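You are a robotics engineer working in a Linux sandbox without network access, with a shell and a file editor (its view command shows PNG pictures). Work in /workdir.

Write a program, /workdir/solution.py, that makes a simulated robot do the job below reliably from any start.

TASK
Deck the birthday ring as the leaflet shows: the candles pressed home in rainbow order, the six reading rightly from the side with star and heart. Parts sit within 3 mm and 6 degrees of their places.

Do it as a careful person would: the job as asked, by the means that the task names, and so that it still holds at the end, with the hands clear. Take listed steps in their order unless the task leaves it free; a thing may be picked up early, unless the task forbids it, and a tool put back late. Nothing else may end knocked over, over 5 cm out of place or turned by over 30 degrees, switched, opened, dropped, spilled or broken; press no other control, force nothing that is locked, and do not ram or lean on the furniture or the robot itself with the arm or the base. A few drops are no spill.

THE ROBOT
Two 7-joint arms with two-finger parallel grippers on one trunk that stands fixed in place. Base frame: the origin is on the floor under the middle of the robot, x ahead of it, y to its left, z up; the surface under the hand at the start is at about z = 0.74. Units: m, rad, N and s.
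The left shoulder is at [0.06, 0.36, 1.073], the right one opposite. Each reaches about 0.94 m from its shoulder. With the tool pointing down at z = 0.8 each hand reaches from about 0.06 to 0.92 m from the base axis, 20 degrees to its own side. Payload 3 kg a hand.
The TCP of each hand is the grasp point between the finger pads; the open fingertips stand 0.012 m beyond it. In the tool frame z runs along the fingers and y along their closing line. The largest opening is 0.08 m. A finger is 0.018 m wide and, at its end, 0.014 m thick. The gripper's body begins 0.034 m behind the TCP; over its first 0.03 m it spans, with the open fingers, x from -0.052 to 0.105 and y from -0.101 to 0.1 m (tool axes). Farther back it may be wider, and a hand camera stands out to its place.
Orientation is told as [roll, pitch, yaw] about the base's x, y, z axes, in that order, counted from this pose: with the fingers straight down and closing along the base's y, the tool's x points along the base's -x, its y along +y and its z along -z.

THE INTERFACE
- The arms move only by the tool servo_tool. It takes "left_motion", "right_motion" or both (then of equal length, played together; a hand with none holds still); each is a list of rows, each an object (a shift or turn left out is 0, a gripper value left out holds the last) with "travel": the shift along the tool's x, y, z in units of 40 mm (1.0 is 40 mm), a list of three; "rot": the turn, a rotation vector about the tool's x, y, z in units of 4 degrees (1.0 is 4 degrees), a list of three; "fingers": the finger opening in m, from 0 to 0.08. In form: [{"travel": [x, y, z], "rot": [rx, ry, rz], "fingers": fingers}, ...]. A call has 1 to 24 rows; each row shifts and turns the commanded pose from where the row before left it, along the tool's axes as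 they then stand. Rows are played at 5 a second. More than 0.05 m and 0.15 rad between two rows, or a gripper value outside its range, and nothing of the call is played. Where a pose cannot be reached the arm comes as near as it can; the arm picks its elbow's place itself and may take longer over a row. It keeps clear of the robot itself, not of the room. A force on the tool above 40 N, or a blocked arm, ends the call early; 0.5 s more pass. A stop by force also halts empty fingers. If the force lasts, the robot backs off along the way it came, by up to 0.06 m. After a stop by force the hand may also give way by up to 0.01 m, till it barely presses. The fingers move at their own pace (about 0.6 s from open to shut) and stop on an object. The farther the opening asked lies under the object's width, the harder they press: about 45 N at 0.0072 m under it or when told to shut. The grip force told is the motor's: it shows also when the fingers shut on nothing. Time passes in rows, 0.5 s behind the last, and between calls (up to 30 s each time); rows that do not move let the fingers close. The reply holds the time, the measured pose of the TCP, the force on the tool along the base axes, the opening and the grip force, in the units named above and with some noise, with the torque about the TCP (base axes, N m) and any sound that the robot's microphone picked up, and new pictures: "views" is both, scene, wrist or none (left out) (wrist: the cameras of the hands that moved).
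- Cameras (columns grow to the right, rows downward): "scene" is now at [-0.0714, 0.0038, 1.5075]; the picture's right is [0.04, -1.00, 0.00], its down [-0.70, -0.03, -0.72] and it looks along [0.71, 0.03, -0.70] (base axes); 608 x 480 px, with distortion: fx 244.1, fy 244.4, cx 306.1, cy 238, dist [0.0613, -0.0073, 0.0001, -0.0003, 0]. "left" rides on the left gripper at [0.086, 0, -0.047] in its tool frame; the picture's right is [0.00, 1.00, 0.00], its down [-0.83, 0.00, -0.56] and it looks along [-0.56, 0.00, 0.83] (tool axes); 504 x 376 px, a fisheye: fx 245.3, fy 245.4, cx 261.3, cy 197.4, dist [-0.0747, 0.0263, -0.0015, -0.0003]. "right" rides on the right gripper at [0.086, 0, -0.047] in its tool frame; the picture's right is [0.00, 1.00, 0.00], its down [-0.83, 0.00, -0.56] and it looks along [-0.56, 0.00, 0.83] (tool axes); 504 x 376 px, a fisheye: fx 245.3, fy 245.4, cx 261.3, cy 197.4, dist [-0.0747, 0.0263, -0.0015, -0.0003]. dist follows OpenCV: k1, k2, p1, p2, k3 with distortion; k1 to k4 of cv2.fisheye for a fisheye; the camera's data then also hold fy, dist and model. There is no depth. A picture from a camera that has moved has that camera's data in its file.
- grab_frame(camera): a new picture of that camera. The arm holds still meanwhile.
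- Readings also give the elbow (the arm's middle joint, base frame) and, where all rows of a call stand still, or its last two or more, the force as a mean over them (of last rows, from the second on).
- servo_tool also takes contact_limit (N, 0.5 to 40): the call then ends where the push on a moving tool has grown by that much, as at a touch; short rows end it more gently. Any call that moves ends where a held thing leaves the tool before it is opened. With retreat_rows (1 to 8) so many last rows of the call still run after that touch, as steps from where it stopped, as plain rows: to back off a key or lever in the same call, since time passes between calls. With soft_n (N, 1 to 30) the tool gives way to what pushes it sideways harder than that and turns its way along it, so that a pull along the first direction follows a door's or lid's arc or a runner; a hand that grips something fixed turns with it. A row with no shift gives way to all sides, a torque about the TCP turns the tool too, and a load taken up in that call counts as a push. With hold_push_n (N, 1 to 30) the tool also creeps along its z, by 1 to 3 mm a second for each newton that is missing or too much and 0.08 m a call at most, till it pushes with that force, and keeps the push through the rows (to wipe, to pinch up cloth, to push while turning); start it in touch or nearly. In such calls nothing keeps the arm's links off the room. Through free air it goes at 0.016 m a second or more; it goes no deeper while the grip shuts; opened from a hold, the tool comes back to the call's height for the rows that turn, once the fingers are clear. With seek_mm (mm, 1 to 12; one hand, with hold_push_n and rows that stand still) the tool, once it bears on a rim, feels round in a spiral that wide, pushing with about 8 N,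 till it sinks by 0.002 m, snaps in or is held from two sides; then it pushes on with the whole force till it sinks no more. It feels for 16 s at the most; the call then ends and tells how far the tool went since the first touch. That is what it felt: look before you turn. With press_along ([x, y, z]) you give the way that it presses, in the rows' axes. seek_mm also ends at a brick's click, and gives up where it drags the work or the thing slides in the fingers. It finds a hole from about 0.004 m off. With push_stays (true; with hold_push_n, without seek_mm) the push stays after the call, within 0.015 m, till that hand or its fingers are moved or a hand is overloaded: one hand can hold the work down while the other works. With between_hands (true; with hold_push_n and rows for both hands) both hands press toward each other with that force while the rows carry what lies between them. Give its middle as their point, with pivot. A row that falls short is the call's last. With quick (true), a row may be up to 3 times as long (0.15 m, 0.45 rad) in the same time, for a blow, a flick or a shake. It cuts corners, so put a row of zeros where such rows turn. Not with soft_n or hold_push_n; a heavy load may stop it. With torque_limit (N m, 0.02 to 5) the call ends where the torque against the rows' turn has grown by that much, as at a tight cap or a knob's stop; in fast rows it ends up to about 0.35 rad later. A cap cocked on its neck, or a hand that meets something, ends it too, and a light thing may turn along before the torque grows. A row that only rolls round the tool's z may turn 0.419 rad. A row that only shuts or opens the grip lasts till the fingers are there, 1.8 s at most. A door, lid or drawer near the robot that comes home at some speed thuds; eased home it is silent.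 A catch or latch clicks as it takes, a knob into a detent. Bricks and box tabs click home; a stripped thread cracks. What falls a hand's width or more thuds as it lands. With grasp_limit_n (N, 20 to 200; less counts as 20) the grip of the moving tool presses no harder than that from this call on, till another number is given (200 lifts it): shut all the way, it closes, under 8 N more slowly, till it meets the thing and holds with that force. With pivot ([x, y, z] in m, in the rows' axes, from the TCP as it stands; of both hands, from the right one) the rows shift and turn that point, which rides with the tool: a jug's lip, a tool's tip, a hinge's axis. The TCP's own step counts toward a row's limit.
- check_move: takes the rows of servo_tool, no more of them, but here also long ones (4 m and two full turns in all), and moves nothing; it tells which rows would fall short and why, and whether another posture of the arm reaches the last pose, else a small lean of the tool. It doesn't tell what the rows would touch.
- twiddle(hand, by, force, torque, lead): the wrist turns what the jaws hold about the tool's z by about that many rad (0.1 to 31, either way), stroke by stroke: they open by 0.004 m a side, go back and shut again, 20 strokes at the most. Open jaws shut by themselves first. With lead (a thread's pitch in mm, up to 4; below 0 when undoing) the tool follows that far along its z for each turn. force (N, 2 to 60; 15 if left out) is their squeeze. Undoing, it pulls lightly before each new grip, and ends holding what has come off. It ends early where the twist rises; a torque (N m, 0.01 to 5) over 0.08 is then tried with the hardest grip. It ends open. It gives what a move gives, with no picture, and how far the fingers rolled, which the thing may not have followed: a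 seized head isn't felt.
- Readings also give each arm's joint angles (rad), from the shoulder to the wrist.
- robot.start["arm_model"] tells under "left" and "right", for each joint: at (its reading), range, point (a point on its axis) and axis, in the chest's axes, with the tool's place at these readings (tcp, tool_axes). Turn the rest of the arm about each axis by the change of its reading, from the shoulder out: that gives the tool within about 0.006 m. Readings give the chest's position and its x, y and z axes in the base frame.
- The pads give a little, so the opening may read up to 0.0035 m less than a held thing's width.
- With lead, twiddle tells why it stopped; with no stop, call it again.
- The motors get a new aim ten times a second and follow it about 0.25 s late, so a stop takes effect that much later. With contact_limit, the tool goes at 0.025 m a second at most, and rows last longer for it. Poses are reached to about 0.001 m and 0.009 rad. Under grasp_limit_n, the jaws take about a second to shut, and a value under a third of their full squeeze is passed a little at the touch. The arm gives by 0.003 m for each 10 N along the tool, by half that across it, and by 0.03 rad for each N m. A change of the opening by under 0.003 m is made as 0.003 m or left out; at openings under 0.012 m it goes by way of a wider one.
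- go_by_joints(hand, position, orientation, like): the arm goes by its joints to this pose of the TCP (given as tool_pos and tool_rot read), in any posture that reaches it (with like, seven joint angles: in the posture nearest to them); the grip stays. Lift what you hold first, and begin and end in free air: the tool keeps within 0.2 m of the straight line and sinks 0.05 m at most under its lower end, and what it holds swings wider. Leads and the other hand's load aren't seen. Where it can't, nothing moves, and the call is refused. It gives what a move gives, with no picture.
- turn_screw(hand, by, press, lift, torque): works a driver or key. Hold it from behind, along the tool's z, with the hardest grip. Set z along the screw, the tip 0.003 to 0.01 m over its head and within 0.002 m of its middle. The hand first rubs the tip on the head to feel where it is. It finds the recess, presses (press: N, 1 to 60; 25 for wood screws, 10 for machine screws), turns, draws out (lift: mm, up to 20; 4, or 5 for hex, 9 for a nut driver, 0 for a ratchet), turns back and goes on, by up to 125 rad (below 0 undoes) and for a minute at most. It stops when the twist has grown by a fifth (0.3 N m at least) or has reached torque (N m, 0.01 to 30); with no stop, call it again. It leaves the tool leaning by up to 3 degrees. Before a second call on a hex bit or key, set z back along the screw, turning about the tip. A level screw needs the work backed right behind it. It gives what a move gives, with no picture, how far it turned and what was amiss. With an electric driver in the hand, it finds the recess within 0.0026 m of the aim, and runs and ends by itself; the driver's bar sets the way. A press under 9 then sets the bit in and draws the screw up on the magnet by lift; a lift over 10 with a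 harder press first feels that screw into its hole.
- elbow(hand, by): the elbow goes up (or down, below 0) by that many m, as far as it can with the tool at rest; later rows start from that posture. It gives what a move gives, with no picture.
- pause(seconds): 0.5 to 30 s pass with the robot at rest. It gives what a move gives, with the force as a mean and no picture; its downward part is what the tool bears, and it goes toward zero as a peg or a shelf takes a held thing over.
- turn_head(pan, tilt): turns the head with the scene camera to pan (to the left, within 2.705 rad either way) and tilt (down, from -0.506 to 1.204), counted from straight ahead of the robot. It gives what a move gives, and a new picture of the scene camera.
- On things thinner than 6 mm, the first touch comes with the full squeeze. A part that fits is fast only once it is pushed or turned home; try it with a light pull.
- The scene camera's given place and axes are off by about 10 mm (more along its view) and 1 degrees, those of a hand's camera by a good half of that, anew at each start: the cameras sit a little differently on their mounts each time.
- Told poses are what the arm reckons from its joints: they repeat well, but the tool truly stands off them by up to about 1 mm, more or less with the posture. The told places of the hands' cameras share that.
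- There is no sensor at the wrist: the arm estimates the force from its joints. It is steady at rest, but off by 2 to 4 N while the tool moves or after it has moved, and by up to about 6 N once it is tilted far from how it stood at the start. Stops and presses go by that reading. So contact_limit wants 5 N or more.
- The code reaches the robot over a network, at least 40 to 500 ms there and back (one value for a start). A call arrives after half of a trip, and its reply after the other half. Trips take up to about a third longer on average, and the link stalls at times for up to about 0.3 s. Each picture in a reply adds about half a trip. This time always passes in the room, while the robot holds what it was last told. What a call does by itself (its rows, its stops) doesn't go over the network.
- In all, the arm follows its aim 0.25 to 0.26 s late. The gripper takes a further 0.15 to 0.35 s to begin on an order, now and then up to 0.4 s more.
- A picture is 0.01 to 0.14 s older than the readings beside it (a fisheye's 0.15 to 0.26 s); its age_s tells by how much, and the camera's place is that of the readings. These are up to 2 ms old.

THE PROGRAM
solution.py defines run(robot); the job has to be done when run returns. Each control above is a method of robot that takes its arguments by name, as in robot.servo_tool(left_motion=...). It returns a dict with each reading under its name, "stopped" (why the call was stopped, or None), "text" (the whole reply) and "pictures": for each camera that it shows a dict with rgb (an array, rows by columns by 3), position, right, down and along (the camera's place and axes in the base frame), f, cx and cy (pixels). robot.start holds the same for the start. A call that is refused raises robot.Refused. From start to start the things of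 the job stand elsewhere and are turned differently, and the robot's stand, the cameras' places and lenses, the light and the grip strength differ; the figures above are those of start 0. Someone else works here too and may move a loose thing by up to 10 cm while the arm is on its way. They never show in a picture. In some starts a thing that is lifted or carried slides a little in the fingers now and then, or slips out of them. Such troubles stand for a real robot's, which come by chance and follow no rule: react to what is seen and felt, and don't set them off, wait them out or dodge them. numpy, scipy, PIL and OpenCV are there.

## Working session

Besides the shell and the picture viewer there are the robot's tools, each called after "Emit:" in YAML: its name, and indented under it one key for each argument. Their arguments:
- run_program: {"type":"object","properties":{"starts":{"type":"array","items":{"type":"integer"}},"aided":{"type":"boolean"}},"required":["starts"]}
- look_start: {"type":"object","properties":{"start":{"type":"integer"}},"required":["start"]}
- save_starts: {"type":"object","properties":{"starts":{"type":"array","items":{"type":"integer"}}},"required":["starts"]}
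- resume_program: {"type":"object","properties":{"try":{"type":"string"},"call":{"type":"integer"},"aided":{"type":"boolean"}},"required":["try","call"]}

Start 0 reads:
clock: 0.0
left_tool_pos: [0.5428, 0.3111, 1.0659]
left_tool_rot: [-0.002, 0.0, 0.0]
left_wrist_force: [0.0, 0.0, 0.0]
left_wrist_torque: [0.0, 0.0, 0.0]
left_width: 0.08
left_gripper_force: 0.1
left_joint angles: [0.017, -0.178, 0.08, 2.286, 0.017, 1.033, 0.087]
left_elbow: [0.085, 0.3529, 1.399]
right_tool_pos: [0.6392, -0.2738, 1.066]
right_tool_rot: [0.0, 0.0, 0.0]
right_wrist_force: [0.0, 0.0, 0.0]
right_wrist_torque: [0.0, 0.0, 0.0]
right_width: 0.08
right_gripper_force: 0.0
right_joint angles: [0.099, 0.117, 0.051, 1.934, -0.007, 1.091, 0.152]
right_elbow: [0.1779, -0.3441, 1.377]
chest position: [0.0001, 0.0, 1.073]
chest axes: [[1.0, 0.0, 0.0], [0.0, 1.0, 0.0], [0.0, 0.0, 1.0]]
head pan, tilt: [0.042, 0.773]
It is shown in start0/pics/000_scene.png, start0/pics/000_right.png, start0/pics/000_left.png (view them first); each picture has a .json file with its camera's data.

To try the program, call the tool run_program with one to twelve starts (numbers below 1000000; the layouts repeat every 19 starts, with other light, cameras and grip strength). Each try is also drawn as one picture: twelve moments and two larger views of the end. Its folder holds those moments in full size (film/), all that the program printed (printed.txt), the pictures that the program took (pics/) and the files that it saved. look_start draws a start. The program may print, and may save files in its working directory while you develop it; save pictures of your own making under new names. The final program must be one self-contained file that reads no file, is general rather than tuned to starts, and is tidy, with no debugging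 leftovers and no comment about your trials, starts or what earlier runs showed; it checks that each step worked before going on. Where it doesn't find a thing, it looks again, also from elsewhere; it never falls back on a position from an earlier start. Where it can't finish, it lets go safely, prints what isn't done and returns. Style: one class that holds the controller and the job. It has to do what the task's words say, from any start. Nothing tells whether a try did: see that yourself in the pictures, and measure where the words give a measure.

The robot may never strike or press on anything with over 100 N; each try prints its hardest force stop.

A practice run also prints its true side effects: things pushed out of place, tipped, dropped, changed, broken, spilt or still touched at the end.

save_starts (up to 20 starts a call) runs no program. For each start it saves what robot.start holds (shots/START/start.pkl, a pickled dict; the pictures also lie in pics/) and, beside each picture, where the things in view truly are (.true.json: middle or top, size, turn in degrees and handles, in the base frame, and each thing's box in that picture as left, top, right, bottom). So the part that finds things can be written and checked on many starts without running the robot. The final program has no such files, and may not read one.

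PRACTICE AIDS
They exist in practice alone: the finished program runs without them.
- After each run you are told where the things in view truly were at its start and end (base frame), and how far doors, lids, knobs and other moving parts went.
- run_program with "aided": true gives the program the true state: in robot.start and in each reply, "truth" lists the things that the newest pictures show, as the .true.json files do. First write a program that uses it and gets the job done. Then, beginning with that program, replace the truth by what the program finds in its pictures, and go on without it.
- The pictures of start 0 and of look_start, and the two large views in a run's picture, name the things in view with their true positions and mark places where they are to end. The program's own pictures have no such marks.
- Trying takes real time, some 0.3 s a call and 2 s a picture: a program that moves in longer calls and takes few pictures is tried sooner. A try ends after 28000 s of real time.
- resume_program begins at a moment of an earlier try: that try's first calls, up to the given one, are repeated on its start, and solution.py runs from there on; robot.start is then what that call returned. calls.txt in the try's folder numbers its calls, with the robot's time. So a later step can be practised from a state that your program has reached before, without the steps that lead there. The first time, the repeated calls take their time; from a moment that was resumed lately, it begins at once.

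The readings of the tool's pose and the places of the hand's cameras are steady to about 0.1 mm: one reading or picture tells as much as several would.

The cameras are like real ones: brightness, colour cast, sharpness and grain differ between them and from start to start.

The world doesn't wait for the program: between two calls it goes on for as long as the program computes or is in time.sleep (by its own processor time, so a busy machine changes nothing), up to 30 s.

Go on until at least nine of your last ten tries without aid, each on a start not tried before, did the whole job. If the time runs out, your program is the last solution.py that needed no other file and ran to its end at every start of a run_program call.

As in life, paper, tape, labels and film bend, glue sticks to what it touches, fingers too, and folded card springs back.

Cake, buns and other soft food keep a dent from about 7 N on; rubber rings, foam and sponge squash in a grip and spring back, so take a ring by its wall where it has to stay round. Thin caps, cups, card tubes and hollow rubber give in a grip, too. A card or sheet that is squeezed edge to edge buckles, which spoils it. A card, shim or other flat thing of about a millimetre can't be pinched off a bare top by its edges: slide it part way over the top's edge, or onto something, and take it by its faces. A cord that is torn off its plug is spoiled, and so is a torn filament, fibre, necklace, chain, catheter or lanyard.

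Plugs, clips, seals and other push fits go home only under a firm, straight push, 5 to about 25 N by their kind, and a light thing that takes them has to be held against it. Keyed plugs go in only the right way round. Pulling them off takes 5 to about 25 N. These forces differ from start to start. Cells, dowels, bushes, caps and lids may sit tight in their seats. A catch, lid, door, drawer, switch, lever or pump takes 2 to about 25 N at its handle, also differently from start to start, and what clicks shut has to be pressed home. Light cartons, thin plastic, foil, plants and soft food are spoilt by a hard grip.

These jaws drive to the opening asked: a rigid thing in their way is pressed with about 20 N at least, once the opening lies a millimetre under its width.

```bash
cd /workdir; ls -laR . | head -50; cat start0/pics/*.json
```

```text
.:
total 16
drwxr-xr-x  4 agent agent 4096 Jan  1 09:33 .
drwxr-xr-x 22 root  root  4096 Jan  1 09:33 ..
drwxr-xr-x  2 agent agent 4096 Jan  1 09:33 pics
drwxr-xr-x  3 agent agent 4096 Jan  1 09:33 start0

./pics:
total 8
drwxr-xr-x 2 agent agent 4096 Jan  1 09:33 .
drwxr-xr-x 4 agent agent 4096 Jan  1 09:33 ..

./start0:
total 12
drwxr-xr-x 3 agent agent 4096 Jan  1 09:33 .
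drwxr-xr-x 4 agent agent 4096 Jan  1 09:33 ..
drwxr-xr-x 2 agent agent 4096 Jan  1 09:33 pics

./start0/pics:
total 920
drwxr-xr-x 2 agent agent   4096 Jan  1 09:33 .
drwxr-xr-x 3 agent agent   4096 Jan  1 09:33 ..
-rw-r--r-- 1 agent agent    272 Jan  1  1970 000_left.json
-rw-r--r-- 1 agent agent 236013 Jan  1  1970 000_left.png
-rw-r--r-- 1 agent agent    274 Jan  1  1970 000_right.json
-rw-r--r-- 1 agent agent 240405 Jan  1  1970 000_right.png
-rw-r--r-- 1 agent agent    278 Jan  1  1970 000_scene.json
-rw-r--r-- 1 agent agent 442095 Jan  1  1970 000_scene.png
{"position": [0.4572, 0.3117, 1.1127], "right": [-0.0014, 1.0, -0.0023], "down": [0.8278, 0.0025, 0.561], "along": [0.561, -0.001, -0.8278], "f": 245.3, "cx": 261.3, "cy": 197.4, "fy": 245.4, "dist": [-0.0747, 0.0263, -0.0015, -0.0003], "model": "fisheye", "age_s": 0.194}{"position": [0.5535, -0.2737, 1.1145], "right": [-0.0007, 1.0, -0.0014], "down": [0.828, 0.0013, 0.5607], "along": [0.5607, -0.0008, -0.828], "f": 245.3, "cx": 261.3, "cy": 197.4, "fy": 245.4, "dist": [-0.0747, 0.0263, -0.0015, -0.0003], "model": "fisheye", "age_s": 0.229}{"position": [-0.0714, 0.0038, 1.5075], "right": [0.0414, -0.9991, 0.0], "down": [-0.6982, -0.0289, -0.7153], "along": [0.7147, 0.0296, -0.6988], "f": 244.1, "cx": 306.1, "cy": 238.0, "fy": 244.4, "dist": [0.0613, -0.0073, 0.0001, -0.0003, 0], "model": "radial", "age_s": 0.052}
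```

View /workdir/start0/pics/000_scene.png

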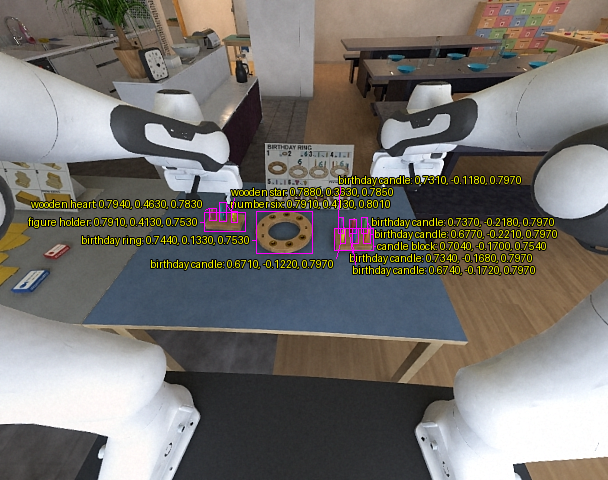

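View /workdir/start0/pics/000_right.png

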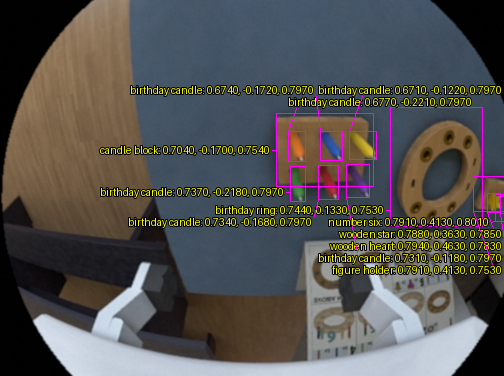

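View /workdir/start0/pics/000_left.png

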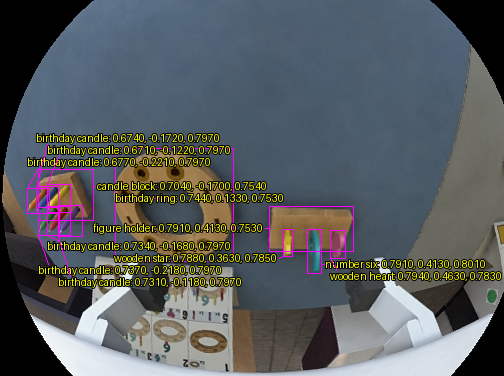

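Emit:
save_starts:
  starts: [0,1,2,3,4,5,6,7,8,9,10,11,12,13,14,15,16,17,18]

```text
shots/0: start.pkl, pics/000_scene.true.json, pics/000_right.true.json, pics/000_left.true.json
shots/1: start.pkl, pics/000_scene.true.json, pics/000_right.true.json, pics/000_left.true.json
shots/2: start.pkl, pics/000_scene.true.json, pics/000_right.true.json, pics/000_left.true.json
shots/3: start.pkl, pics/000_scene.true.json, pics/000_right.true.json, pics/000_left.true.json
shots/4: start.pkl, pics/000_scene.true.json, pics/000_right.true.json, pics/000_left.true.json
shots/5: start.pkl, pics/000_scene.true.json, pics/000_right.true.json, pics/000_left.true.json
shots/6: start.pkl, pics/000_scene.true.json, pics/000_right.true.json, pics/000_left.true.json
shots/7: start.pkl, pics/000_scene.true.json, pics/000_right.true.json, pics/000_left.true.json
shots/8: start.pkl, pics/000_scene.true.json, pics/000_right.true.json, pics/000_left.true.json
shots/9: start.pkl, pics/000_scene.true.json, pics/000_right.true.json, pics/000_left.true.json
shots/10: start.pkl, pics/000_scene.true.json, pics/000_right.true.json, pics/000_left.true.json
shots/11: start.pkl, pics/000_scene.true.json, pics/000_right.true.json, pics/000_left.true.json
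shots/12: start.pkl, pics/000_scene.true.json, pics/000_right.true.json, pics/000_left.true.json
shots/13: start.pkl, pics/000_scene.true.json, pics/000_right.true.json, pics/000_left.true.json
shots/14: start.pkl, pics/000_scene.true.json, pics/000_right.true.json, pics/000_left.true.json
shots/15: start.pkl, pics/000_scene.true.json, pics/000_right.true.json, pics/000_left.true.json
shots/16: start.pkl, pics/000_scene.true.json, pics/000_right.true.json, pics/000_left.true.json
shots/17: start.pkl, pics/000_scene.true.json, pics/000_right.true.json, pics/000_left.true.json
shots/18: start.pkl, pics/000_scene.true.json, pics/000_right.true.json, pics/000_left.true.json
```

```bash
cd /workdir; ls -R shots | head -40; cat shots/0/pics/*.true.json; python3 -V; nproc; free -g; pip list 2>/dev/null | head -50
```

```text
shots:
0
1
10
11
12
13
14
15
16
17
18
2
3
4
5
6
7
8
9

shots/0:
pics
start.pkl

shots/0/pics:
000_left.json
000_left.png
000_left.true.json
000_right.json
000_right.png
000_right.true.json
000_scene.json
000_scene.png
000_scene.true.json

shots/1:
pics
start.pkl

{"time_s": 0.0, "things": [{"name": "birthday ring", "centre": [0.744, 0.133, 0.753], "size": [0.255, 0.251, 0.026], "yaw": -171.0, "tilt": 0, "foot_top_z": [0.74, 0.766], "box": [115, 148, 233, 261]}, {"name": "number six", "centre": [0.791, 0.413, 0.801], "size": [0.05, 0.008, 0.102], "yaw": -3.0, "tilt": 0, "foot_top_z": [0.75, 0.852], "box": [307, 229, 321, 273]}, {"name": "wooden star", "centre": [0.788, 0.363, 0.785], "size": [0.051, 0.008, 0.071], "yaw": -3.0, "tilt": 0, "foot_top_z": [0.75, 0.821], "box": [283, 229, 292, 256]}, {"name": "wooden heart", "centre": [0.794, 0.463, 0.783], "size": [0.054, 0.008, 0.066], "yaw": -3.0, "tilt": 0, "foot_top_z": [0.75, 0.816], "box": [330, 230, 345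, 258]}, {"name": "birthday candle", "centre": [0.734, -0.168, 0.797], "size": [0.015, 0.015, 0.095], "yaw": -86.0, "tilt": 0, "foot_top_z": [0.75, 0.845], "box": [47, 206, 70, 235]}, {"name": "birthday candle", "centre": [0.677, -0.221, 0.797], "size": [0.015, 0.015, 0.095], "yaw": -86.0, "tilt": 0, "foot_top_z": [0.75, 0.845], "box": [27, 188, 49, 213]}, {"name": "birthday candle", "centre": [0.671, -0.122, 0.797], "size": [0.015, 0.015, 0.095], "yaw": -86.0, "tilt": 0, "foot_top_z": [0.75, 0.845], "box": [47, 184, 70, 212]}, {"name": "birthday candle", "centre": [0.737, -0.218, 0.797], "size": [0.015, 0.015, 0.095], "yaw": -86.0, "tilt": 0, "foot_top_z": [0.75, 0.845], "box": [38, 207, 59, 235]}, {"name": "birthday candle", "centre": [0.674, -0.172, 0.797], "size": [0.015, 0.015, 0.095], "yaw": -86.0, "tilt": 0, "foot_top_z": [0.75, 0.845], "box": [36, 186, 58, 213]}, {"name": "birthday candle", "centre": [0.731, -0.118, 0.797], "size": [0.015, 0.015, 0.095], "yaw": -86.0, "tilt": 0, "foot_top_z": [0.75, 0.845], "box": [58, 205, 82, 236]}, {"name": "candle block", "centre": [0.704, -0.17, 0.754], "size": [0.15, 0.11, 0.028], "yaw": -86.0, "tilt": 0, "foot_top_z": [0.74, 0.768], "box": [38, 169, 93, 220]}, {"name": "figure holder", "centre": [0.791, 0.413, 0.753], "size": [0.16, 0.09, 0.026], "yaw": -93.0, "tilt": 0, "foot_top_z": [0.74, 0.766], "box": [269, 206, 353, 251]}]}{"time_s": 0.0, "things": [{"name": "birthday ring", "centre": [0.744, 0.133, 0.753], "size": [0.255, 0.251, 0.026], "yaw": -171.0, "tilt": 0, "foot_top_z": [0.74, 0.766], "box": [390, 107, 482, 226]}, {"name": "number six", "centre": [0.791, 0.413, 0.801], "size": [0.05, 0.008, 0.102], "yaw": -3.0, "tilt": 0, "foot_top_z": [0.75, 0.852], "box": [495, 194, 513, 221]}, {"name": "wooden star", "centre":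 [0.788, 0.363, 0.785], "size": [0.051, 0.008, 0.071], "yaw": -3.0, "tilt": 0, "foot_top_z": [0.75, 0.821], "box": [487, 193, 500, 212]}, {"name": "wooden heart", "centre": [0.794, 0.463, 0.783], "size": [0.054, 0.008, 0.066], "yaw": -3.0, "tilt": 0, "foot_top_z": [0.75, 0.816], "box": [500, 196, 515, 213]}, {"name": "birthday candle", "centre": [0.734, -0.168, 0.797], "size": [0.015, 0.015, 0.095], "yaw": -86.0, "tilt": 0, "foot_top_z": [0.75, 0.845], "box": [318, 165, 338, 199]}, {"name": "birthday candle", "centre": [0.677, -0.221, 0.797], "size": [0.015, 0.015, 0.095], "yaw": -86.0, "tilt": 0, "foot_top_z": [0.75, 0.845], "box": [288, 131, 305, 161]}, {"name": "birthday candle", "centre": [0.671, -0.122, 0.797], "size": [0.015, 0.015, 0.095], "yaw": -86.0, "tilt": 0, "foot_top_z": [0.75, 0.845], "box": [349, 131, 376, 159]}, {"name": "birthday candle", "centre": [0.737, -0.218, 0.797], "size": [0.015, 0.015, 0.095], "yaw": -86.0, "tilt": 0, "foot_top_z": [0.75, 0.845], "box": [290, 166, 305, 201]}, {"name": "birthday candle", "centre": [0.674, -0.172, 0.797], "size": [0.015, 0.015, 0.095], "yaw": -86.0, "tilt": 0, "foot_top_z": [0.75, 0.845], "box": [320, 131, 342, 160]}, {"name": "birthday candle", "centre": [0.731, -0.118, 0.797], "size": [0.015, 0.015, 0.095], "yaw": -86.0, "tilt": 0, "foot_top_z": [0.75, 0.845], "box": [346, 164, 369, 197]}, {"name": "candle block", "centre": [0.704, -0.17, 0.754], "size": [0.15, 0.11, 0.028], "yaw": -86.0, "tilt": 0, "foot_top_z": [0.74, 0.768], "box": [276, 113, 373, 186]}, {"name": "figure holder", "centre": [0.791, 0.413, 0.753], "size": [0.16, 0.09, 0.026], "yaw": -93.0, "tilt": 0, "foot_top_z": [0.74, 0.766], "box": [473, 176, 511, 211]}]}{"time_s": 0.0, "things": [{"name": "birthday ring", "centre": [0.744, 0.133, 0.753],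 "size": [0.255, 0.251, 0.026], "yaw": -171.0, "tilt": 0, "foot_top_z": [0.74, 0.766], "box": [256, 211, 312, 253]}, {"name": "number six", "centre": [0.791, 0.413, 0.801], "size": [0.05, 0.008, 0.102], "yaw": -3.0, "tilt": 0, "foot_top_z": [0.75, 0.852], "box": [219, 202, 226, 221]}, {"name": "wooden star", "centre": [0.788, 0.363, 0.785], "size": [0.051, 0.008, 0.071], "yaw": -3.0, "tilt": 0, "foot_top_z": [0.75, 0.821], "box": [231, 211, 237, 222]}, {"name": "wooden heart", "centre": [0.794, 0.463, 0.783], "size": [0.054, 0.008, 0.066], "yaw": -3.0, "tilt": 0, "foot_top_z": [0.75, 0.816], "box": [209, 208, 216, 220]}, {"name": "birthday candle", "centre": [0.734, -0.168, 0.797], "size": [0.015, 0.015, 0.095], "yaw": -86.0, "tilt": 0, "foot_top_z": [0.75, 0.845], "box": [349, 219, 356, 233]}, {"name": "birthday candle", "centre": [0.677, -0.221, 0.797], "size": [0.015, 0.015, 0.095], "yaw": -86.0, "tilt": 0, "foot_top_z": [0.75, 0.845], "box": [363, 228, 370, 243]}, {"name": "birthday candle", "centre": [0.671, -0.122, 0.797], "size": [0.015, 0.015, 0.095], "yaw": -86.0, "tilt": 0, "foot_top_z": [0.75, 0.845], "box": [340, 228, 345, 243]}, {"name": "birthday candle", "centre": [0.737, -0.218, 0.797], "size": [0.015, 0.015, 0.095], "yaw": -86.0, "tilt": 0, "foot_top_z": [0.75, 0.845], "box": [361, 217, 367, 233]}, {"name": "birthday candle", "centre": [0.674, -0.172, 0.797], "size": [0.015, 0.015, 0.095], "yaw": -86.0, "tilt": 0, "foot_top_z": [0.75, 0.845], "box": [352, 228, 358, 243]}, {"name": "birthday candle", "centre": [0.731, -0.118, 0.797], "size": [0.015, 0.015, 0.095], "yaw": -86.0, "tilt": 0, "foot_top_z": [0.75, 0.845], "box": [338, 217, 343, 233]}, {"name": "candle block", "centre": [0.704, -0.17, 0.754], "size": [0.15, 0.11, 0.028], "yaw": -86.0, "tilt": 0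, "foot_top_z": [0.74, 0.768], "box": [334, 228, 373, 250]}, {"name": "figure holder", "centre": [0.791, 0.413, 0.753], "size": [0.16, 0.09, 0.026], "yaw": -93.0, "tilt": 0, "foot_top_z": [0.74, 0.766], "box": [204, 212, 245, 231]}]}Python 3.13.15
2
               total        used        free      shared  buff/cache   available
Mem:               3           0           3           0           0           3
Swap:              0           0           0
```

```bash
cd /workdir; python3 -c "
import pickle, json, numpy as np, cv2, scipy
print(np.__version__, cv2.__version__, scipy.__version__)
s=pickle.load(open('shots/0/start.pkl','rb'))
for k,v in s.items():
    if k=='pictures':
        for c,p in v.items(): print(c,{a:(b if a!='rgb' else b.shape) for a,b in p.items()})
    else: print(k,repr(v))
for i in range(19):
    t=json.load(open(f'shots/{i}/pics/000_scene.true.json'))
    s=pickle.load(open(f'shots/{i}/start.pkl','rb'))
    print(i,s['left_tool_pos'],s['right_tool_pos'], s['chest position'])
    for th in t['things']:
        if th['name']!='birthday candle': print('    ',th['name'],th['centre'],th['size'],th['yaw'],th['foot_top_z'])
    print('    ', [ (th['centre'],th['size']) for th in t['things'] if th['name']=='birthday candle'][:1], sum(th['name']=='birthday candle' for th in t['things']))
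"
python3 -c "
import matplotlib" ; python3 -c "import torch"; python3 -c "import numba"; which gcc cc
```

```text
2.3.5 4.12.0 1.16.1
stopped None
text 'clock: 0.0\nleft_tool_pos: [0.5428, 0.3111, 1.0659]\nleft_tool_rot: [-0.002, 0.0, 0.0]\nleft_wrist_force: [0.0, 0.0, 0.0]\nleft_wrist_torque: [0.0, 0.0, 0.0]\nleft_width: 0.08\nleft_gripper_force: 0.1\nleft_joint angles: [0.017, -0.178, 0.08, 2.286, 0.017, 1.033, 0.087]\nleft_elbow: [0.085, 0.3529, 1.399]\nright_tool_pos: [0.6392, -0.2738, 1.066]\nright_tool_rot: [0.0, 0.0, 0.0]\nright_wrist_force: [0.0, 0.0, 0.0]\nright_wrist_torque: [0.0, 0.0, 0.0]\nright_width: 0.08\nright_gripper_force: 0.0\nright_joint angles: [0.099, 0.117, 0.051, 1.934, -0.007, 1.091, 0.152]\nright_elbow: [0.1779, -0.3441, 1.377]\nchest position: [0.0001, 0.0, 1.073]\nchest axes: [[1.0, 0.0, 0.0], [0.0, 1.0, 0.0], [0.0, 0.0, 1.0]]\nhead pan, tilt: [0.042, 0.773]'
clock 0.0
left_tool_pos [0.5428, 0.3111, 1.0659]
left_tool_rot [-0.002, 0.0, 0.0]
left_wrist_force [0.0, 0.0, 0.0]
left_wrist_torque [0.0, 0.0, 0.0]
left_width 0.08
left_gripper_force 0.1
left_joint angles [0.017, -0.178, 0.08, 2.286, 0.017, 1.033, 0.087]
left_elbow [0.085, 0.3529, 1.399]
right_tool_pos [0.6392, -0.2738, 1.066]
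right_tool_rot [0.0, 0.0, 0.0]
right_wrist_force [0.0, 0.0, 0.0]
right_wrist_torque [0.0, 0.0, 0.0]
right_width 0.08
right_gripper_force 0.0
right_joint angles [0.099, 0.117, 0.051, 1.934, -0.007, 1.091, 0.152]
right_elbow [0.1779, -0.3441, 1.377]
chest position [0.0001, 0.0, 1.073]
chest axes [[1.0, 0.0, 0.0], [0.0, 1.0, 0.0], [0.0, 0.0, 1.0]]
head pan, tilt [0.042, 0.773]
scene {'position': array([-0.0714,  0.0038,  1.5075]), 'right': array([ 0.0414, -0.9991,  0.    ]), 'down': array([-0.6982, -0.0289, -0.7153]), 'along': array([ 0.7147,  0.0296, -0.6988]), 'f': 244.1, 'cx': 306.1, 'cy': 238.0, 'fy': 244.4, 'dist': array([ 0.0613, -0.0073,  0.0001, -0.0003,  0.    ]), 'model': 'radial', 'age_s': 0.052, 'rgb': (480, 608, 3)}
right {'position': array([ 0.5535, -0.2737,  1.1145]), 'right': array([-7.0e-04,  1.0e+00, -1.4e-03]), 'down': array([0.828 , 0.0013, 0.5607]), 'along': array([ 5.607e-01, -8.000e-04, -8.280e-01]), 'f': 245.3, 'cx': 261.3, 'cy': 197.4, 'fy': 245.4, 'dist': array([-0.0747,  0.0263, -0.0015, -0.0003]), 'model': 'fisheye', 'age_s': 0.229, 'rgb': (376, 504, 3)}
left {'position': array([0.4572, 0.3117, 1.1127]), 'right': array([-0.0014,  1.    , -0.0023]), 'down': array([0.8278, 0.0025, 0.561 ]), 'along': array([ 0.561 , -0.001 , -0.8278]), 'f': 245.3, 'cx': 261.3, 'cy': 197.4, 'fy': 245.4, 'dist': array([-0.0747,  0.0263, -0.0015, -0.0003]), 'model': 'fisheye', 'age_s': 0.194, 'rgb': (376, 504, 3)}
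arm_model {'left': {'at': [0.0171, -0.1789, 0.08011, 2.28638, 0.0178, 1.03306, 0.08762], 'range': [[-2.86234, 2.86234], [-1.72788, 1.72788], [-2.86234, 2.86234], [0.10472, 3.03687], [-2.86234, 2.86234], [-0.57596, 3.12414], [-3.64774, 2.07694]], 'point': [[0.06, 0.36, 0.0], [0.06, 0.36, 0.0], [0.0038, 0.361, 0.311], [0.0846, 0.353, 0.3256], [0.4551, 0.3191, 0.1999], [0.4551, 0.3191, 0.1999], [0.5429, 0.3113, 0.093]], 'axis': [[0.0, 0.0, -1.0], [0.0172, 0.9999, 0.0], [0.1779, -0.0031, -0.984], [0.0959, 0.9953, 0.0142], [-0.8558, 0.0751, 0.5118], [0.0868, 0.9962, -0.001], [-0.0004, 0.0011, 1.0]], 'slides': [False, False, False, False, False, False, False], 'tcp': [0.5429, 0.3112, -0.007], 'tool_axes': [[-1.0, -0.0007, -0.0004], [-0.0007, 1.0, -0.0011], [0.0004, -0.0011, -1.0]]}, 'right': {'at': [0.09966, 0.11659, 0.05009, 1.93435, -0.00663, 1.09083, 0.15254], 'range': [[-2.86234, 2.86234], [-1.72788, 1.72788], [-2.86234, 2.86234], [0.10472, 3.03687], [-2.86234, 2.86234], [-0.57596, 3.12414], [-3.64774, 2.07694]], 'point': [[0.06, -0.36, 0.0], [0.06, -0.36, 0.0], [0.0966, -0.3563, 0.3139], [0.1776, -0.3441, 0.3043], [0.552, -0.2871, 0.2001], [0.552, -0.2871, 0.2001], [0.639, -0.2738, 0.0931]], 'axis': [[0.0, 0.0, 1.0], [-0.0996, 0.995, 0.0], [0.1157, 0.0116, 0.9932], [-0.1488, 0.9888, 0.0058], [0.8767, 0.1347, -0.4617], [-0.1519, 0.9884, -0.0001], [0.0, -0.0001, -1.0]], 'slides': [False, False, False, False, False, False, False], 'tcp': [0.639, -0.2738, -0.0069], 'tool_axes': [[-1.0, 0.0001, 0.0], [0.0001, 1.0, -0.0001], [0.0, -0.0001, -1.0]]}}
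0 [0.5428, 0.3111, 1.0659] [0.6392, -0.2738, 1.066] [0.0001, 0.0, 1.073]
     birthday ring [0.744, 0.133, 0.753] [0.255, 0.251, 0.026] -171.0 [0.74, 0.766]
     number six [0.791, 0.413, 0.801] [0.05, 0.008, 0.102] -3.0 [0.75, 0.852]
     wooden star [0.788, 0.363, 0.785] [0.051, 0.008, 0.071] -3.0 [0.75, 0.821]
     wooden heart [0.794, 0.463, 0.783] [0.054, 0.008, 0.066] -3.0 [0.75, 0.816]
     candle block [0.704, -0.17, 0.754] [0.15, 0.11, 0.028] -86.0 [0.74, 0.768]
     figure holder [0.791, 0.413, 0.753] [0.16, 0.09, 0.026] -93.0 [0.74, 0.766]
     [([0.734, -0.168, 0.797], [0.015, 0.015, 0.095])] 6
1 [0.6102, 0.2983, 1.0683] [0.5507, -0.2492, 0.9852] [0.0002, 0.0, 1.0729]
     birthday ring [0.739, 0.126, 0.753] [0.255, 0.251, 0.026] -13.0 [0.74, 0.766]
     number six [0.737, 0.388, 0.801] [0.05, 0.008, 0.102] -21.0 [0.75, 0.852]
     wooden star [0.719, 0.341, 0.785] [0.051, 0.008, 0.071] -21.0 [0.75, 0.821]
     wooden heart [0.755, 0.434, 0.783] [0.054, 0.008, 0.066] -21.0 [0.75, 0.816]
     candle block [0.702, -0.154, 0.754] [0.15, 0.11, 0.028] -124.0 [0.74, 0.768]
     figure holder [0.737, 0.388, 0.753] [0.16, 0.09, 0.026] -111.0 [0.74, 0.766]
     [([0.727, -0.171, 0.797], [0.015, 0.015, 0.095])] 6
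2 [0.5719, 0.206, 1.0853] [0.5525, -0.1813, 1.0471] [-0.0, -0.0001, 1.0729]
     birthday ring [0.56, 0.1, 0.753] [0.255, 0.251, 0.026] -98.0 [0.74, 0.766]
     number six [0.641, 0.389, 0.801] [0.05, 0.008, 0.102] -26.0 [0.75, 0.852]
     wooden star [0.62, 0.344, 0.785] [0.051, 0.008, 0.071] -26.0 [0.75, 0.821]
     wooden heart [0.663, 0.434, 0.783] [0.054, 0.008, 0.066] -26.0 [0.75, 0.816]
     candle block [0.58, -0.18, 0.754] [0.15, 0.11, 0.028] -72.0 [0.74, 0.768]
     figure holder [0.641, 0.389, 0.753] [0.16, 0.09, 0.026] -116.0 [0.74, 0.766]
     leaflet [0.891, 0.125, 0.873] [0.42, 0.193, 0.265] -85.0 [0.74, 1.005]
     [([0.609, -0.171, 0.797], [0.015, 0.015, 0.095])] 6
3 [0.6078, 0.1663, 1.052] [0.4415, -0.279, 1.0703] [0.0001, 0.0003, 1.073]
     birthday ring [0.551, -0.005, 0.753] [0.255, 0.251, 0.026] 92.0 [0.74, 0.766]
     number six [0.547, 0.25, 0.801] [0.05, 0.008, 0.102] -24.0 [0.75, 0.852]
     wooden star [0.527, 0.204, 0.785] [0.051, 0.008, 0.071] -24.0 [0.75, 0.821]
     wooden heart [0.566, 0.296, 0.783] [0.054, 0.008, 0.066] -24.0 [0.75, 0.816]
     figure holder [0.547, 0.25, 0.753] [0.16, 0.09, 0.026] -114.0 [0.74, 0.766]
     candle block [0.608, -0.316, 0.754] [0.15, 0.11, 0.028] -111.0 [0.74, 0.768]
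     leaflet [0.859, -0.056, 0.873] [0.42, 0.193, 0.265] -87.0 [0.74, 1.005]
     [([0.636, -0.327, 0.797], [0.015, 0.015, 0.095])] 6
4 [0.6601, 0.1175, 1.048] [0.4781, -0.4029, 1.0206] [0.0, -0.0001, 1.073]
     birthday ring [0.739, -0.052, 0.753] [0.255, 0.251, 0.026] -169.0 [0.74, 0.766]
     number six [0.8, 0.221, 0.801] [0.05, 0.008, 0.102] -17.0 [0.75, 0.852]
     wooden star [0.786, 0.173, 0.785] [0.051, 0.008, 0.071] -17.0 [0.75, 0.821]
     wooden heart [0.815, 0.269, 0.783] [0.054, 0.008, 0.066] -17.0 [0.75, 0.816]
     figure holder [0.8, 0.221, 0.753] [0.16, 0.09, 0.026] -107.0 [0.74, 0.766]
     candle block [0.748, -0.346, 0.754] [0.15, 0.11, 0.028] -110.0 [0.74, 0.768]
     [([0.777, -0.357, 0.797], [0.015, 0.015, 0.095])] 6
5 [0.4921, 0.151, 1.016] [0.612, -0.3295, 1.0502] [-0.0001, -0.0001, 1.073]
     birthday ring [0.674, 0.067, 0.753] [0.255, 0.251, 0.026] 93.0 [0.74, 0.766]
     number six [0.67, 0.334, 0.801] [0.05, 0.008, 0.102] 18.0 [0.75, 0.852]
     wooden star [0.685, 0.286, 0.785] [0.051, 0.008, 0.071] 18.0 [0.75, 0.821]
     wooden heart [0.654, 0.382, 0.783] [0.054, 0.008, 0.066] 18.0 [0.75, 0.816]
     candle block [0.613, -0.182, 0.754] [0.15, 0.11, 0.028] -107.0 [0.74, 0.768]
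     figure holder [0.67, 0.334, 0.753] [0.16, 0.09, 0.026] -72.0 [0.74, 0.766]
     [([0.642, -0.191, 0.797], [0.015, 0.015, 0.095])] 6
6 [0.5406, 0.0311, 1.0696] [0.4514, -0.3612, 1.0705] [-0.0001, 0.0001, 1.0731]
     birthday ring [0.637, -0.118, 0.753] [0.255, 0.251, 0.026] 90.0 [0.74, 0.766]
     number six [0.556, 0.172, 0.801] [0.05, 0.008, 0.102] 2.0 [0.75, 0.852]
     wooden star [0.558, 0.122, 0.785] [0.051, 0.008, 0.071] 2.0 [0.75, 0.821]
     wooden heart [0.555, 0.222, 0.783] [0.054, 0.008, 0.066] 2.0 [0.75, 0.816]
     candle block [0.551, -0.373, 0.754] [0.15, 0.11, 0.028] -62.0 [0.74, 0.768]
     figure holder [0.556, 0.172, 0.753] [0.16, 0.09, 0.026] -88.0 [0.74, 0.766]
     leaflet [0.911, 0.024, 0.873] [0.42, 0.193, 0.265] -94.0 [0.74, 1.005]
     [([0.577, -0.359, 0.797], [0.015, 0.015, 0.095])] 6
7 [0.61, 0.1044, 1.0658] [0.4653, -0.3108, 1.0873] [-0.0, 0.0001, 1.0729]
     birthday ring [0.706, -0.043, 0.753] [0.255, 0.251, 0.026] -74.0 [0.74, 0.766]
     number six [0.822, 0.25, 0.801] [0.05, 0.008, 0.102] 10.0 [0.75, 0.852]
     wooden star [0.83, 0.201, 0.785] [0.051, 0.008, 0.071] 10.0 [0.75, 0.821]
     wooden heart [0.813, 0.3, 0.783] [0.054, 0.008, 0.066] 10.0 [0.75, 0.816]
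     figure holder [0.822, 0.25, 0.753] [0.16, 0.09, 0.026] -80.0 [0.74, 0.766]
     [([0.844, -0.333, 0.797], [0.015, 0.015, 0.095])] 6
8 [0.3487, 0.6648, 0.9915] [0.5652, -0.1901, 1.0844] [0.0001, -0.0, 1.073]
     birthday ring [0.642, 0.122, 0.753] [0.255, 0.251, 0.026] -175.0 [0.74, 0.766]
     number six [0.866, 0.405, 0.801] [0.05, 0.008, 0.102] 32.0 [0.75, 0.852]
     wooden star [0.892, 0.363, 0.785] [0.051, 0.008, 0.071] 32.0 [0.75, 0.821]
     wooden heart [0.839, 0.448, 0.783] [0.054, 0.008, 0.066] 32.0 [0.75, 0.816]
     candle block [0.746, -0.126, 0.754] [0.15, 0.11, 0.028] -83.0 [0.74, 0.768]
     card game [0.44, 1.0, 0.749] [0.085, 0.054, 0.018] 4.0 [0.74, 0.758]
     [([0.775, -0.123, 0.797], [0.015, 0.015, 0.095])] 6
9 [0.5038, 0.2202, 1.0458] [0.5693, -0.2828, 1.0634] [-0.0001, -0.0, 1.0729]
     birthday ring [0.602, 0.073, 0.753] [0.255, 0.251, 0.026] -87.0 [0.74, 0.766]
     number six [0.514, 0.326, 0.801] [0.05, 0.008, 0.102] -17.0 [0.75, 0.852]
     wooden star [0.5, 0.278, 0.785] [0.051, 0.008, 0.071] -17.0 [0.75, 0.821]
     wooden heart [0.528, 0.374, 0.783] [0.054, 0.008, 0.066] -17.0 [0.75, 0.816]
     figure holder [0.514, 0.326, 0.753] [0.16, 0.09, 0.026] -107.0 [0.74, 0.766]
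     candle block [0.525, -0.193, 0.754] [0.15, 0.11, 0.028] -121.0 [0.74, 0.768]
     [([0.551, -0.208, 0.797], [0.015, 0.015, 0.095])] 6
10 [0.4796, 0.0706, 1.0046] [0.4806, -0.381, 1.0762] [-0.0, -0.0002, 1.073]
     birthday ring [0.636, -0.024, 0.753] [0.255, 0.251, 0.026] -21.0 [0.74, 0.766]
     number six [0.592, 0.248, 0.801] [0.05, 0.008, 0.102] 8.0 [0.75, 0.852]
     wooden star [0.6, 0.198, 0.785] [0.051, 0.008, 0.071] 8.0 [0.75, 0.821]
     wooden heart [0.585, 0.297, 0.783] [0.054, 0.008, 0.066] 8.0 [0.75, 0.816]
     figure holder [0.592, 0.248, 0.753] [0.16, 0.09, 0.026] -82.0 [0.74, 0.766]
     candle block [0.697, -0.305, 0.754] [0.15, 0.11, 0.028] -109.0 [0.74, 0.768]
     [([0.725, -0.315, 0.797], [0.015, 0.015, 0.095])] 6
11 [0.5711, 0.2668, 1.0638] [0.5842, -0.2181, 1.0719] [-0.0001, -0.0, 1.0727]
     birthday ring [0.635, 0.073, 0.753] [0.255, 0.251, 0.026] 89.0 [0.74, 0.766]
     number six [0.609, 0.376, 0.801] [0.05, 0.008, 0.102] 12.0 [0.75, 0.852]
     wooden star [0.619, 0.327, 0.785] [0.051, 0.008, 0.071] 12.0 [0.75, 0.821]
     wooden heart [0.598, 0.425, 0.783] [0.054, 0.008, 0.066] 12.0 [0.75, 0.816]
     candle block [0.594, -0.212, 0.754] [0.15, 0.11, 0.028] -72.0 [0.74, 0.768]
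     figure holder [0.609, 0.376, 0.753] [0.16, 0.09, 0.026] -78.0 [0.74, 0.766]
     [([0.623, -0.203, 0.797], [0.015, 0.015, 0.095])] 6
12 [0.5548, 0.1191, 1.0497] [0.5232, -0.3752, 1.0414] [0.0001, -0.0001, 1.073]
     birthday ring [0.579, -0.106, 0.753] [0.255, 0.251, 0.026] 169.0 [0.74, 0.766]
     number six [0.624, 0.153, 0.801] [0.05, 0.008, 0.102] -36.0 [0.75, 0.852]
     wooden star [0.595, 0.113, 0.785] [0.051, 0.008, 0.071] -36.0 [0.75, 0.821]
     wooden heart [0.654, 0.194, 0.783] [0.054, 0.008, 0.066] -36.0 [0.75, 0.816]
     figure holder [0.624, 0.153, 0.753] [0.16, 0.09, 0.026] -126.0 [0.74, 0.766]
     candle block [0.706, -0.354, 0.754] [0.15, 0.11, 0.028] -97.0 [0.74, 0.768]
     [([0.736, -0.358, 0.797], [0.015, 0.015, 0.095])] 6
13 [0.6101, 0.1919, 1.0342] [0.5785, -0.2624, 1.0352] [0.0001, 0.0002, 1.073]
     birthday ring [0.65, 0.002, 0.753] [0.255, 0.251, 0.026] -97.0 [0.74, 0.766]
     number six [0.718, 0.332, 0.801] [0.05, 0.008, 0.102] -40.0 [0.75, 0.852]
     wooden star [0.686, 0.293, 0.785] [0.051, 0.008, 0.071] -40.0 [0.75, 0.821]
     wooden heart [0.75, 0.371, 0.783] [0.054, 0.008, 0.066] -40.0 [0.75, 0.816]
     candle block [0.641, -0.265, 0.754] [0.15, 0.11, 0.028] -84.0 [0.74, 0.768]
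     figure holder [0.718, 0.332, 0.753] [0.16, 0.09, 0.026] -130.0 [0.74, 0.766]
     leaflet [0.961, 0.096, 0.873] [0.42, 0.193, 0.265] -86.0 [0.74, 1.005]
     [([0.67, -0.262, 0.797], [0.015, 0.015, 0.095])] 6
14 [0.3945, 0.6141, 0.988] [0.5465, -0.3041, 0.9987] [-0.0001, 0.0001, 1.0729]
     birthday ring [0.648, 0.018, 0.753] [0.255, 0.251, 0.026] 159.0 [0.74, 0.766]
     number six [0.797, 0.318, 0.801] [0.05, 0.008, 0.102] 35.0 [0.75, 0.852]
     wooden star [0.826, 0.277, 0.785] [0.051, 0.008, 0.071] 35.0 [0.75, 0.821]
     wooden heart [0.769, 0.359, 0.783] [0.054, 0.008, 0.066] 35.0 [0.75, 0.816]
     candle block [0.703, -0.263, 0.754] [0.15, 0.11, 0.028] -96.0 [0.74, 0.768]
     card game [0.44, 0.9, 0.749] [0.085, 0.054, 0.018] 4.0 [0.74, 0.758]
     raisin box [0.58, 0.92, 0.749] [0.062, 0.044, 0.018] -10.0 [0.74, 0.758]
     [([0.733, -0.266, 0.797], [0.015, 0.015, 0.095])] 6
15 [0.6359, 0.1676, 1.0095] [0.5715, -0.3761, 1.0561] [-0.0001, -0.0001, 1.0729]
     birthday ring [0.643, 0.002, 0.753] [0.255, 0.251, 0.026] -162.0 [0.74, 0.766]
     number six [0.726, 0.337, 0.801] [0.05, 0.008, 0.102] -12.0 [0.75, 0.852]
     wooden star [0.715, 0.288, 0.785] [0.051, 0.008, 0.071] -12.0 [0.75, 0.821]
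     wooden heart [0.737, 0.386, 0.783] [0.054, 0.008, 0.066] -12.0 [0.75, 0.816]
     figure holder [0.726, 0.337, 0.753] [0.16, 0.09, 0.026] -102.0 [0.74, 0.766]
     candle block [0.745, -0.268, 0.754] [0.15, 0.11, 0.028] -68.0 [0.74, 0.768]
     leaflet [0.946, 0.079, 0.873] [0.42, 0.193, 0.265] -96.0 [0.74, 1.005]
     [([0.773, -0.256, 0.797], [0.015, 0.015, 0.095])] 6
16 [0.5198, 0.1691, 1.0765] [0.5075, -0.2655, 1.0472] [-0.0001, -0.0001, 1.0731]
     birthday ring [0.673, 0.076, 0.753] [0.255, 0.251, 0.026] -167.0 [0.74, 0.766]
     number six [0.6, 0.364, 0.801] [0.05, 0.008, 0.102] -28.0 [0.75, 0.852]
     wooden star [0.577, 0.32, 0.785] [0.051, 0.008, 0.071] -28.0 [0.75, 0.821]
     wooden heart [0.624, 0.408, 0.783] [0.054, 0.008, 0.066] -28.0 [0.75, 0.816]
     figure holder [0.601, 0.364, 0.753] [0.16, 0.09, 0.026] -118.0 [0.74, 0.766]
     candle block [0.76, -0.189, 0.754] [0.15, 0.11, 0.028] -119.0 [0.74, 0.768]
     [([0.787, -0.204, 0.797], [0.015, 0.015, 0.095])] 6
17 [0.5829, 0.0299, 1.0283] [0.4107, -0.3326, 1.0617] [-0.0, 0.0001, 1.0729]
     birthday ring [0.601, -0.065, 0.753] [0.255, 0.251, 0.026] -106.0 [0.74, 0.766]
     number six [0.678, 0.225, 0.801] [0.05, 0.008, 0.102] -29.0 [0.75, 0.852]
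     wooden star [0.654, 0.182, 0.785] [0.051, 0.008, 0.071] -29.0 [0.75, 0.821]
     wooden heart [0.703, 0.269, 0.783] [0.054, 0.008, 0.066] -29.0 [0.75, 0.816]
     figure holder [0.678, 0.225, 0.753] [0.16, 0.09, 0.026] -119.0 [0.74, 0.766]
     leaflet [0.905, -0.005, 0.873] [0.42, 0.193, 0.265] -93.0 [0.74, 1.005]
     candle block [0.633, -0.381, 0.754] [0.15, 0.11, 0.028] -116.0 [0.74, 0.768]
     [([0.66, -0.394, 0.797], [0.015, 0.015, 0.095])] 6
18 [0.5668, 0.1778, 0.9854] [0.359, -0.655, 1.031] [0.0001, -0.0001, 1.0727]
     birthday ring [0.631, 0.065, 0.753] [0.255, 0.251, 0.026] 124.0 [0.74, 0.766]
     number six [0.694, 0.362, 0.801] [0.05, 0.008, 0.102] 23.0 [0.75, 0.852]
     wooden star [0.714, 0.316, 0.785] [0.051, 0.008, 0.071] 23.0 [0.75, 0.821]
     wooden heart [0.674, 0.408, 0.783] [0.054, 0.008, 0.066] 23.0 [0.75, 0.816]
     figure holder [0.694, 0.362, 0.753] [0.16, 0.09, 0.026] -67.0 [0.74, 0.766]
     leaflet [0.945, 0.133, 0.873] [0.42, 0.193, 0.265] -92.0 [0.74, 1.005]
     [([0.815, -0.204, 0.797], [0.015, 0.015, 0.095])] 6Traceback (most recent call last):
  File "<string>", line 2, in <module>
    import matplotlib
ModuleNotFoundError: No module named 'matplotlib'
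Traceback (most recent call last):
  File "<string>", line 1, in <module>
    import torch
ModuleNotFoundError: No module named 'torch'
Traceback (most recent call last):
  File "<string>", line 1, in <module>
    import numba
ModuleNotFoundError: No module named 'numba'
which: no gcc in (/usr/local/sbin:/usr/local/bin:/usr/sbin:/usr/bin:/sbin:/bin)
which: no cc in (/usr/local/sbin:/usr/local/bin:/usr/sbin:/usr/bin:/sbin:/bin)
```

```bash
cd /workdir; mkdir -p v; python3 -c "
import cv2, numpy as np
ims=[]
for i in range(19):
    im=cv2.imread(f'shots/{i}/pics/000_scene.png')[110:310,150:450]
    im=cv2.resize(im,None,fx=1.5,fy=1.5,interpolation=cv2.INTER_CUBIC)
    cv2.putText(im,str(i),(5,25),0,0.9,(0,255,255),2)
    ims.append(im)
ims.append(np.zeros_like(ims[0]))
cv2.imwrite('v/all.png',np.vstack([np.hstack(ims[r*4:r*4+4]) for r in range(5)]))
im=cv2.imread('shots/0/pics/000_scene.png')[130:270,190:390]
cv2.imwrite('v/a.png',cv2.resize(im,None,fx=6,fy=6,interpolation=cv2.INTER_CUBIC))
"
```

```text
(no output)
```

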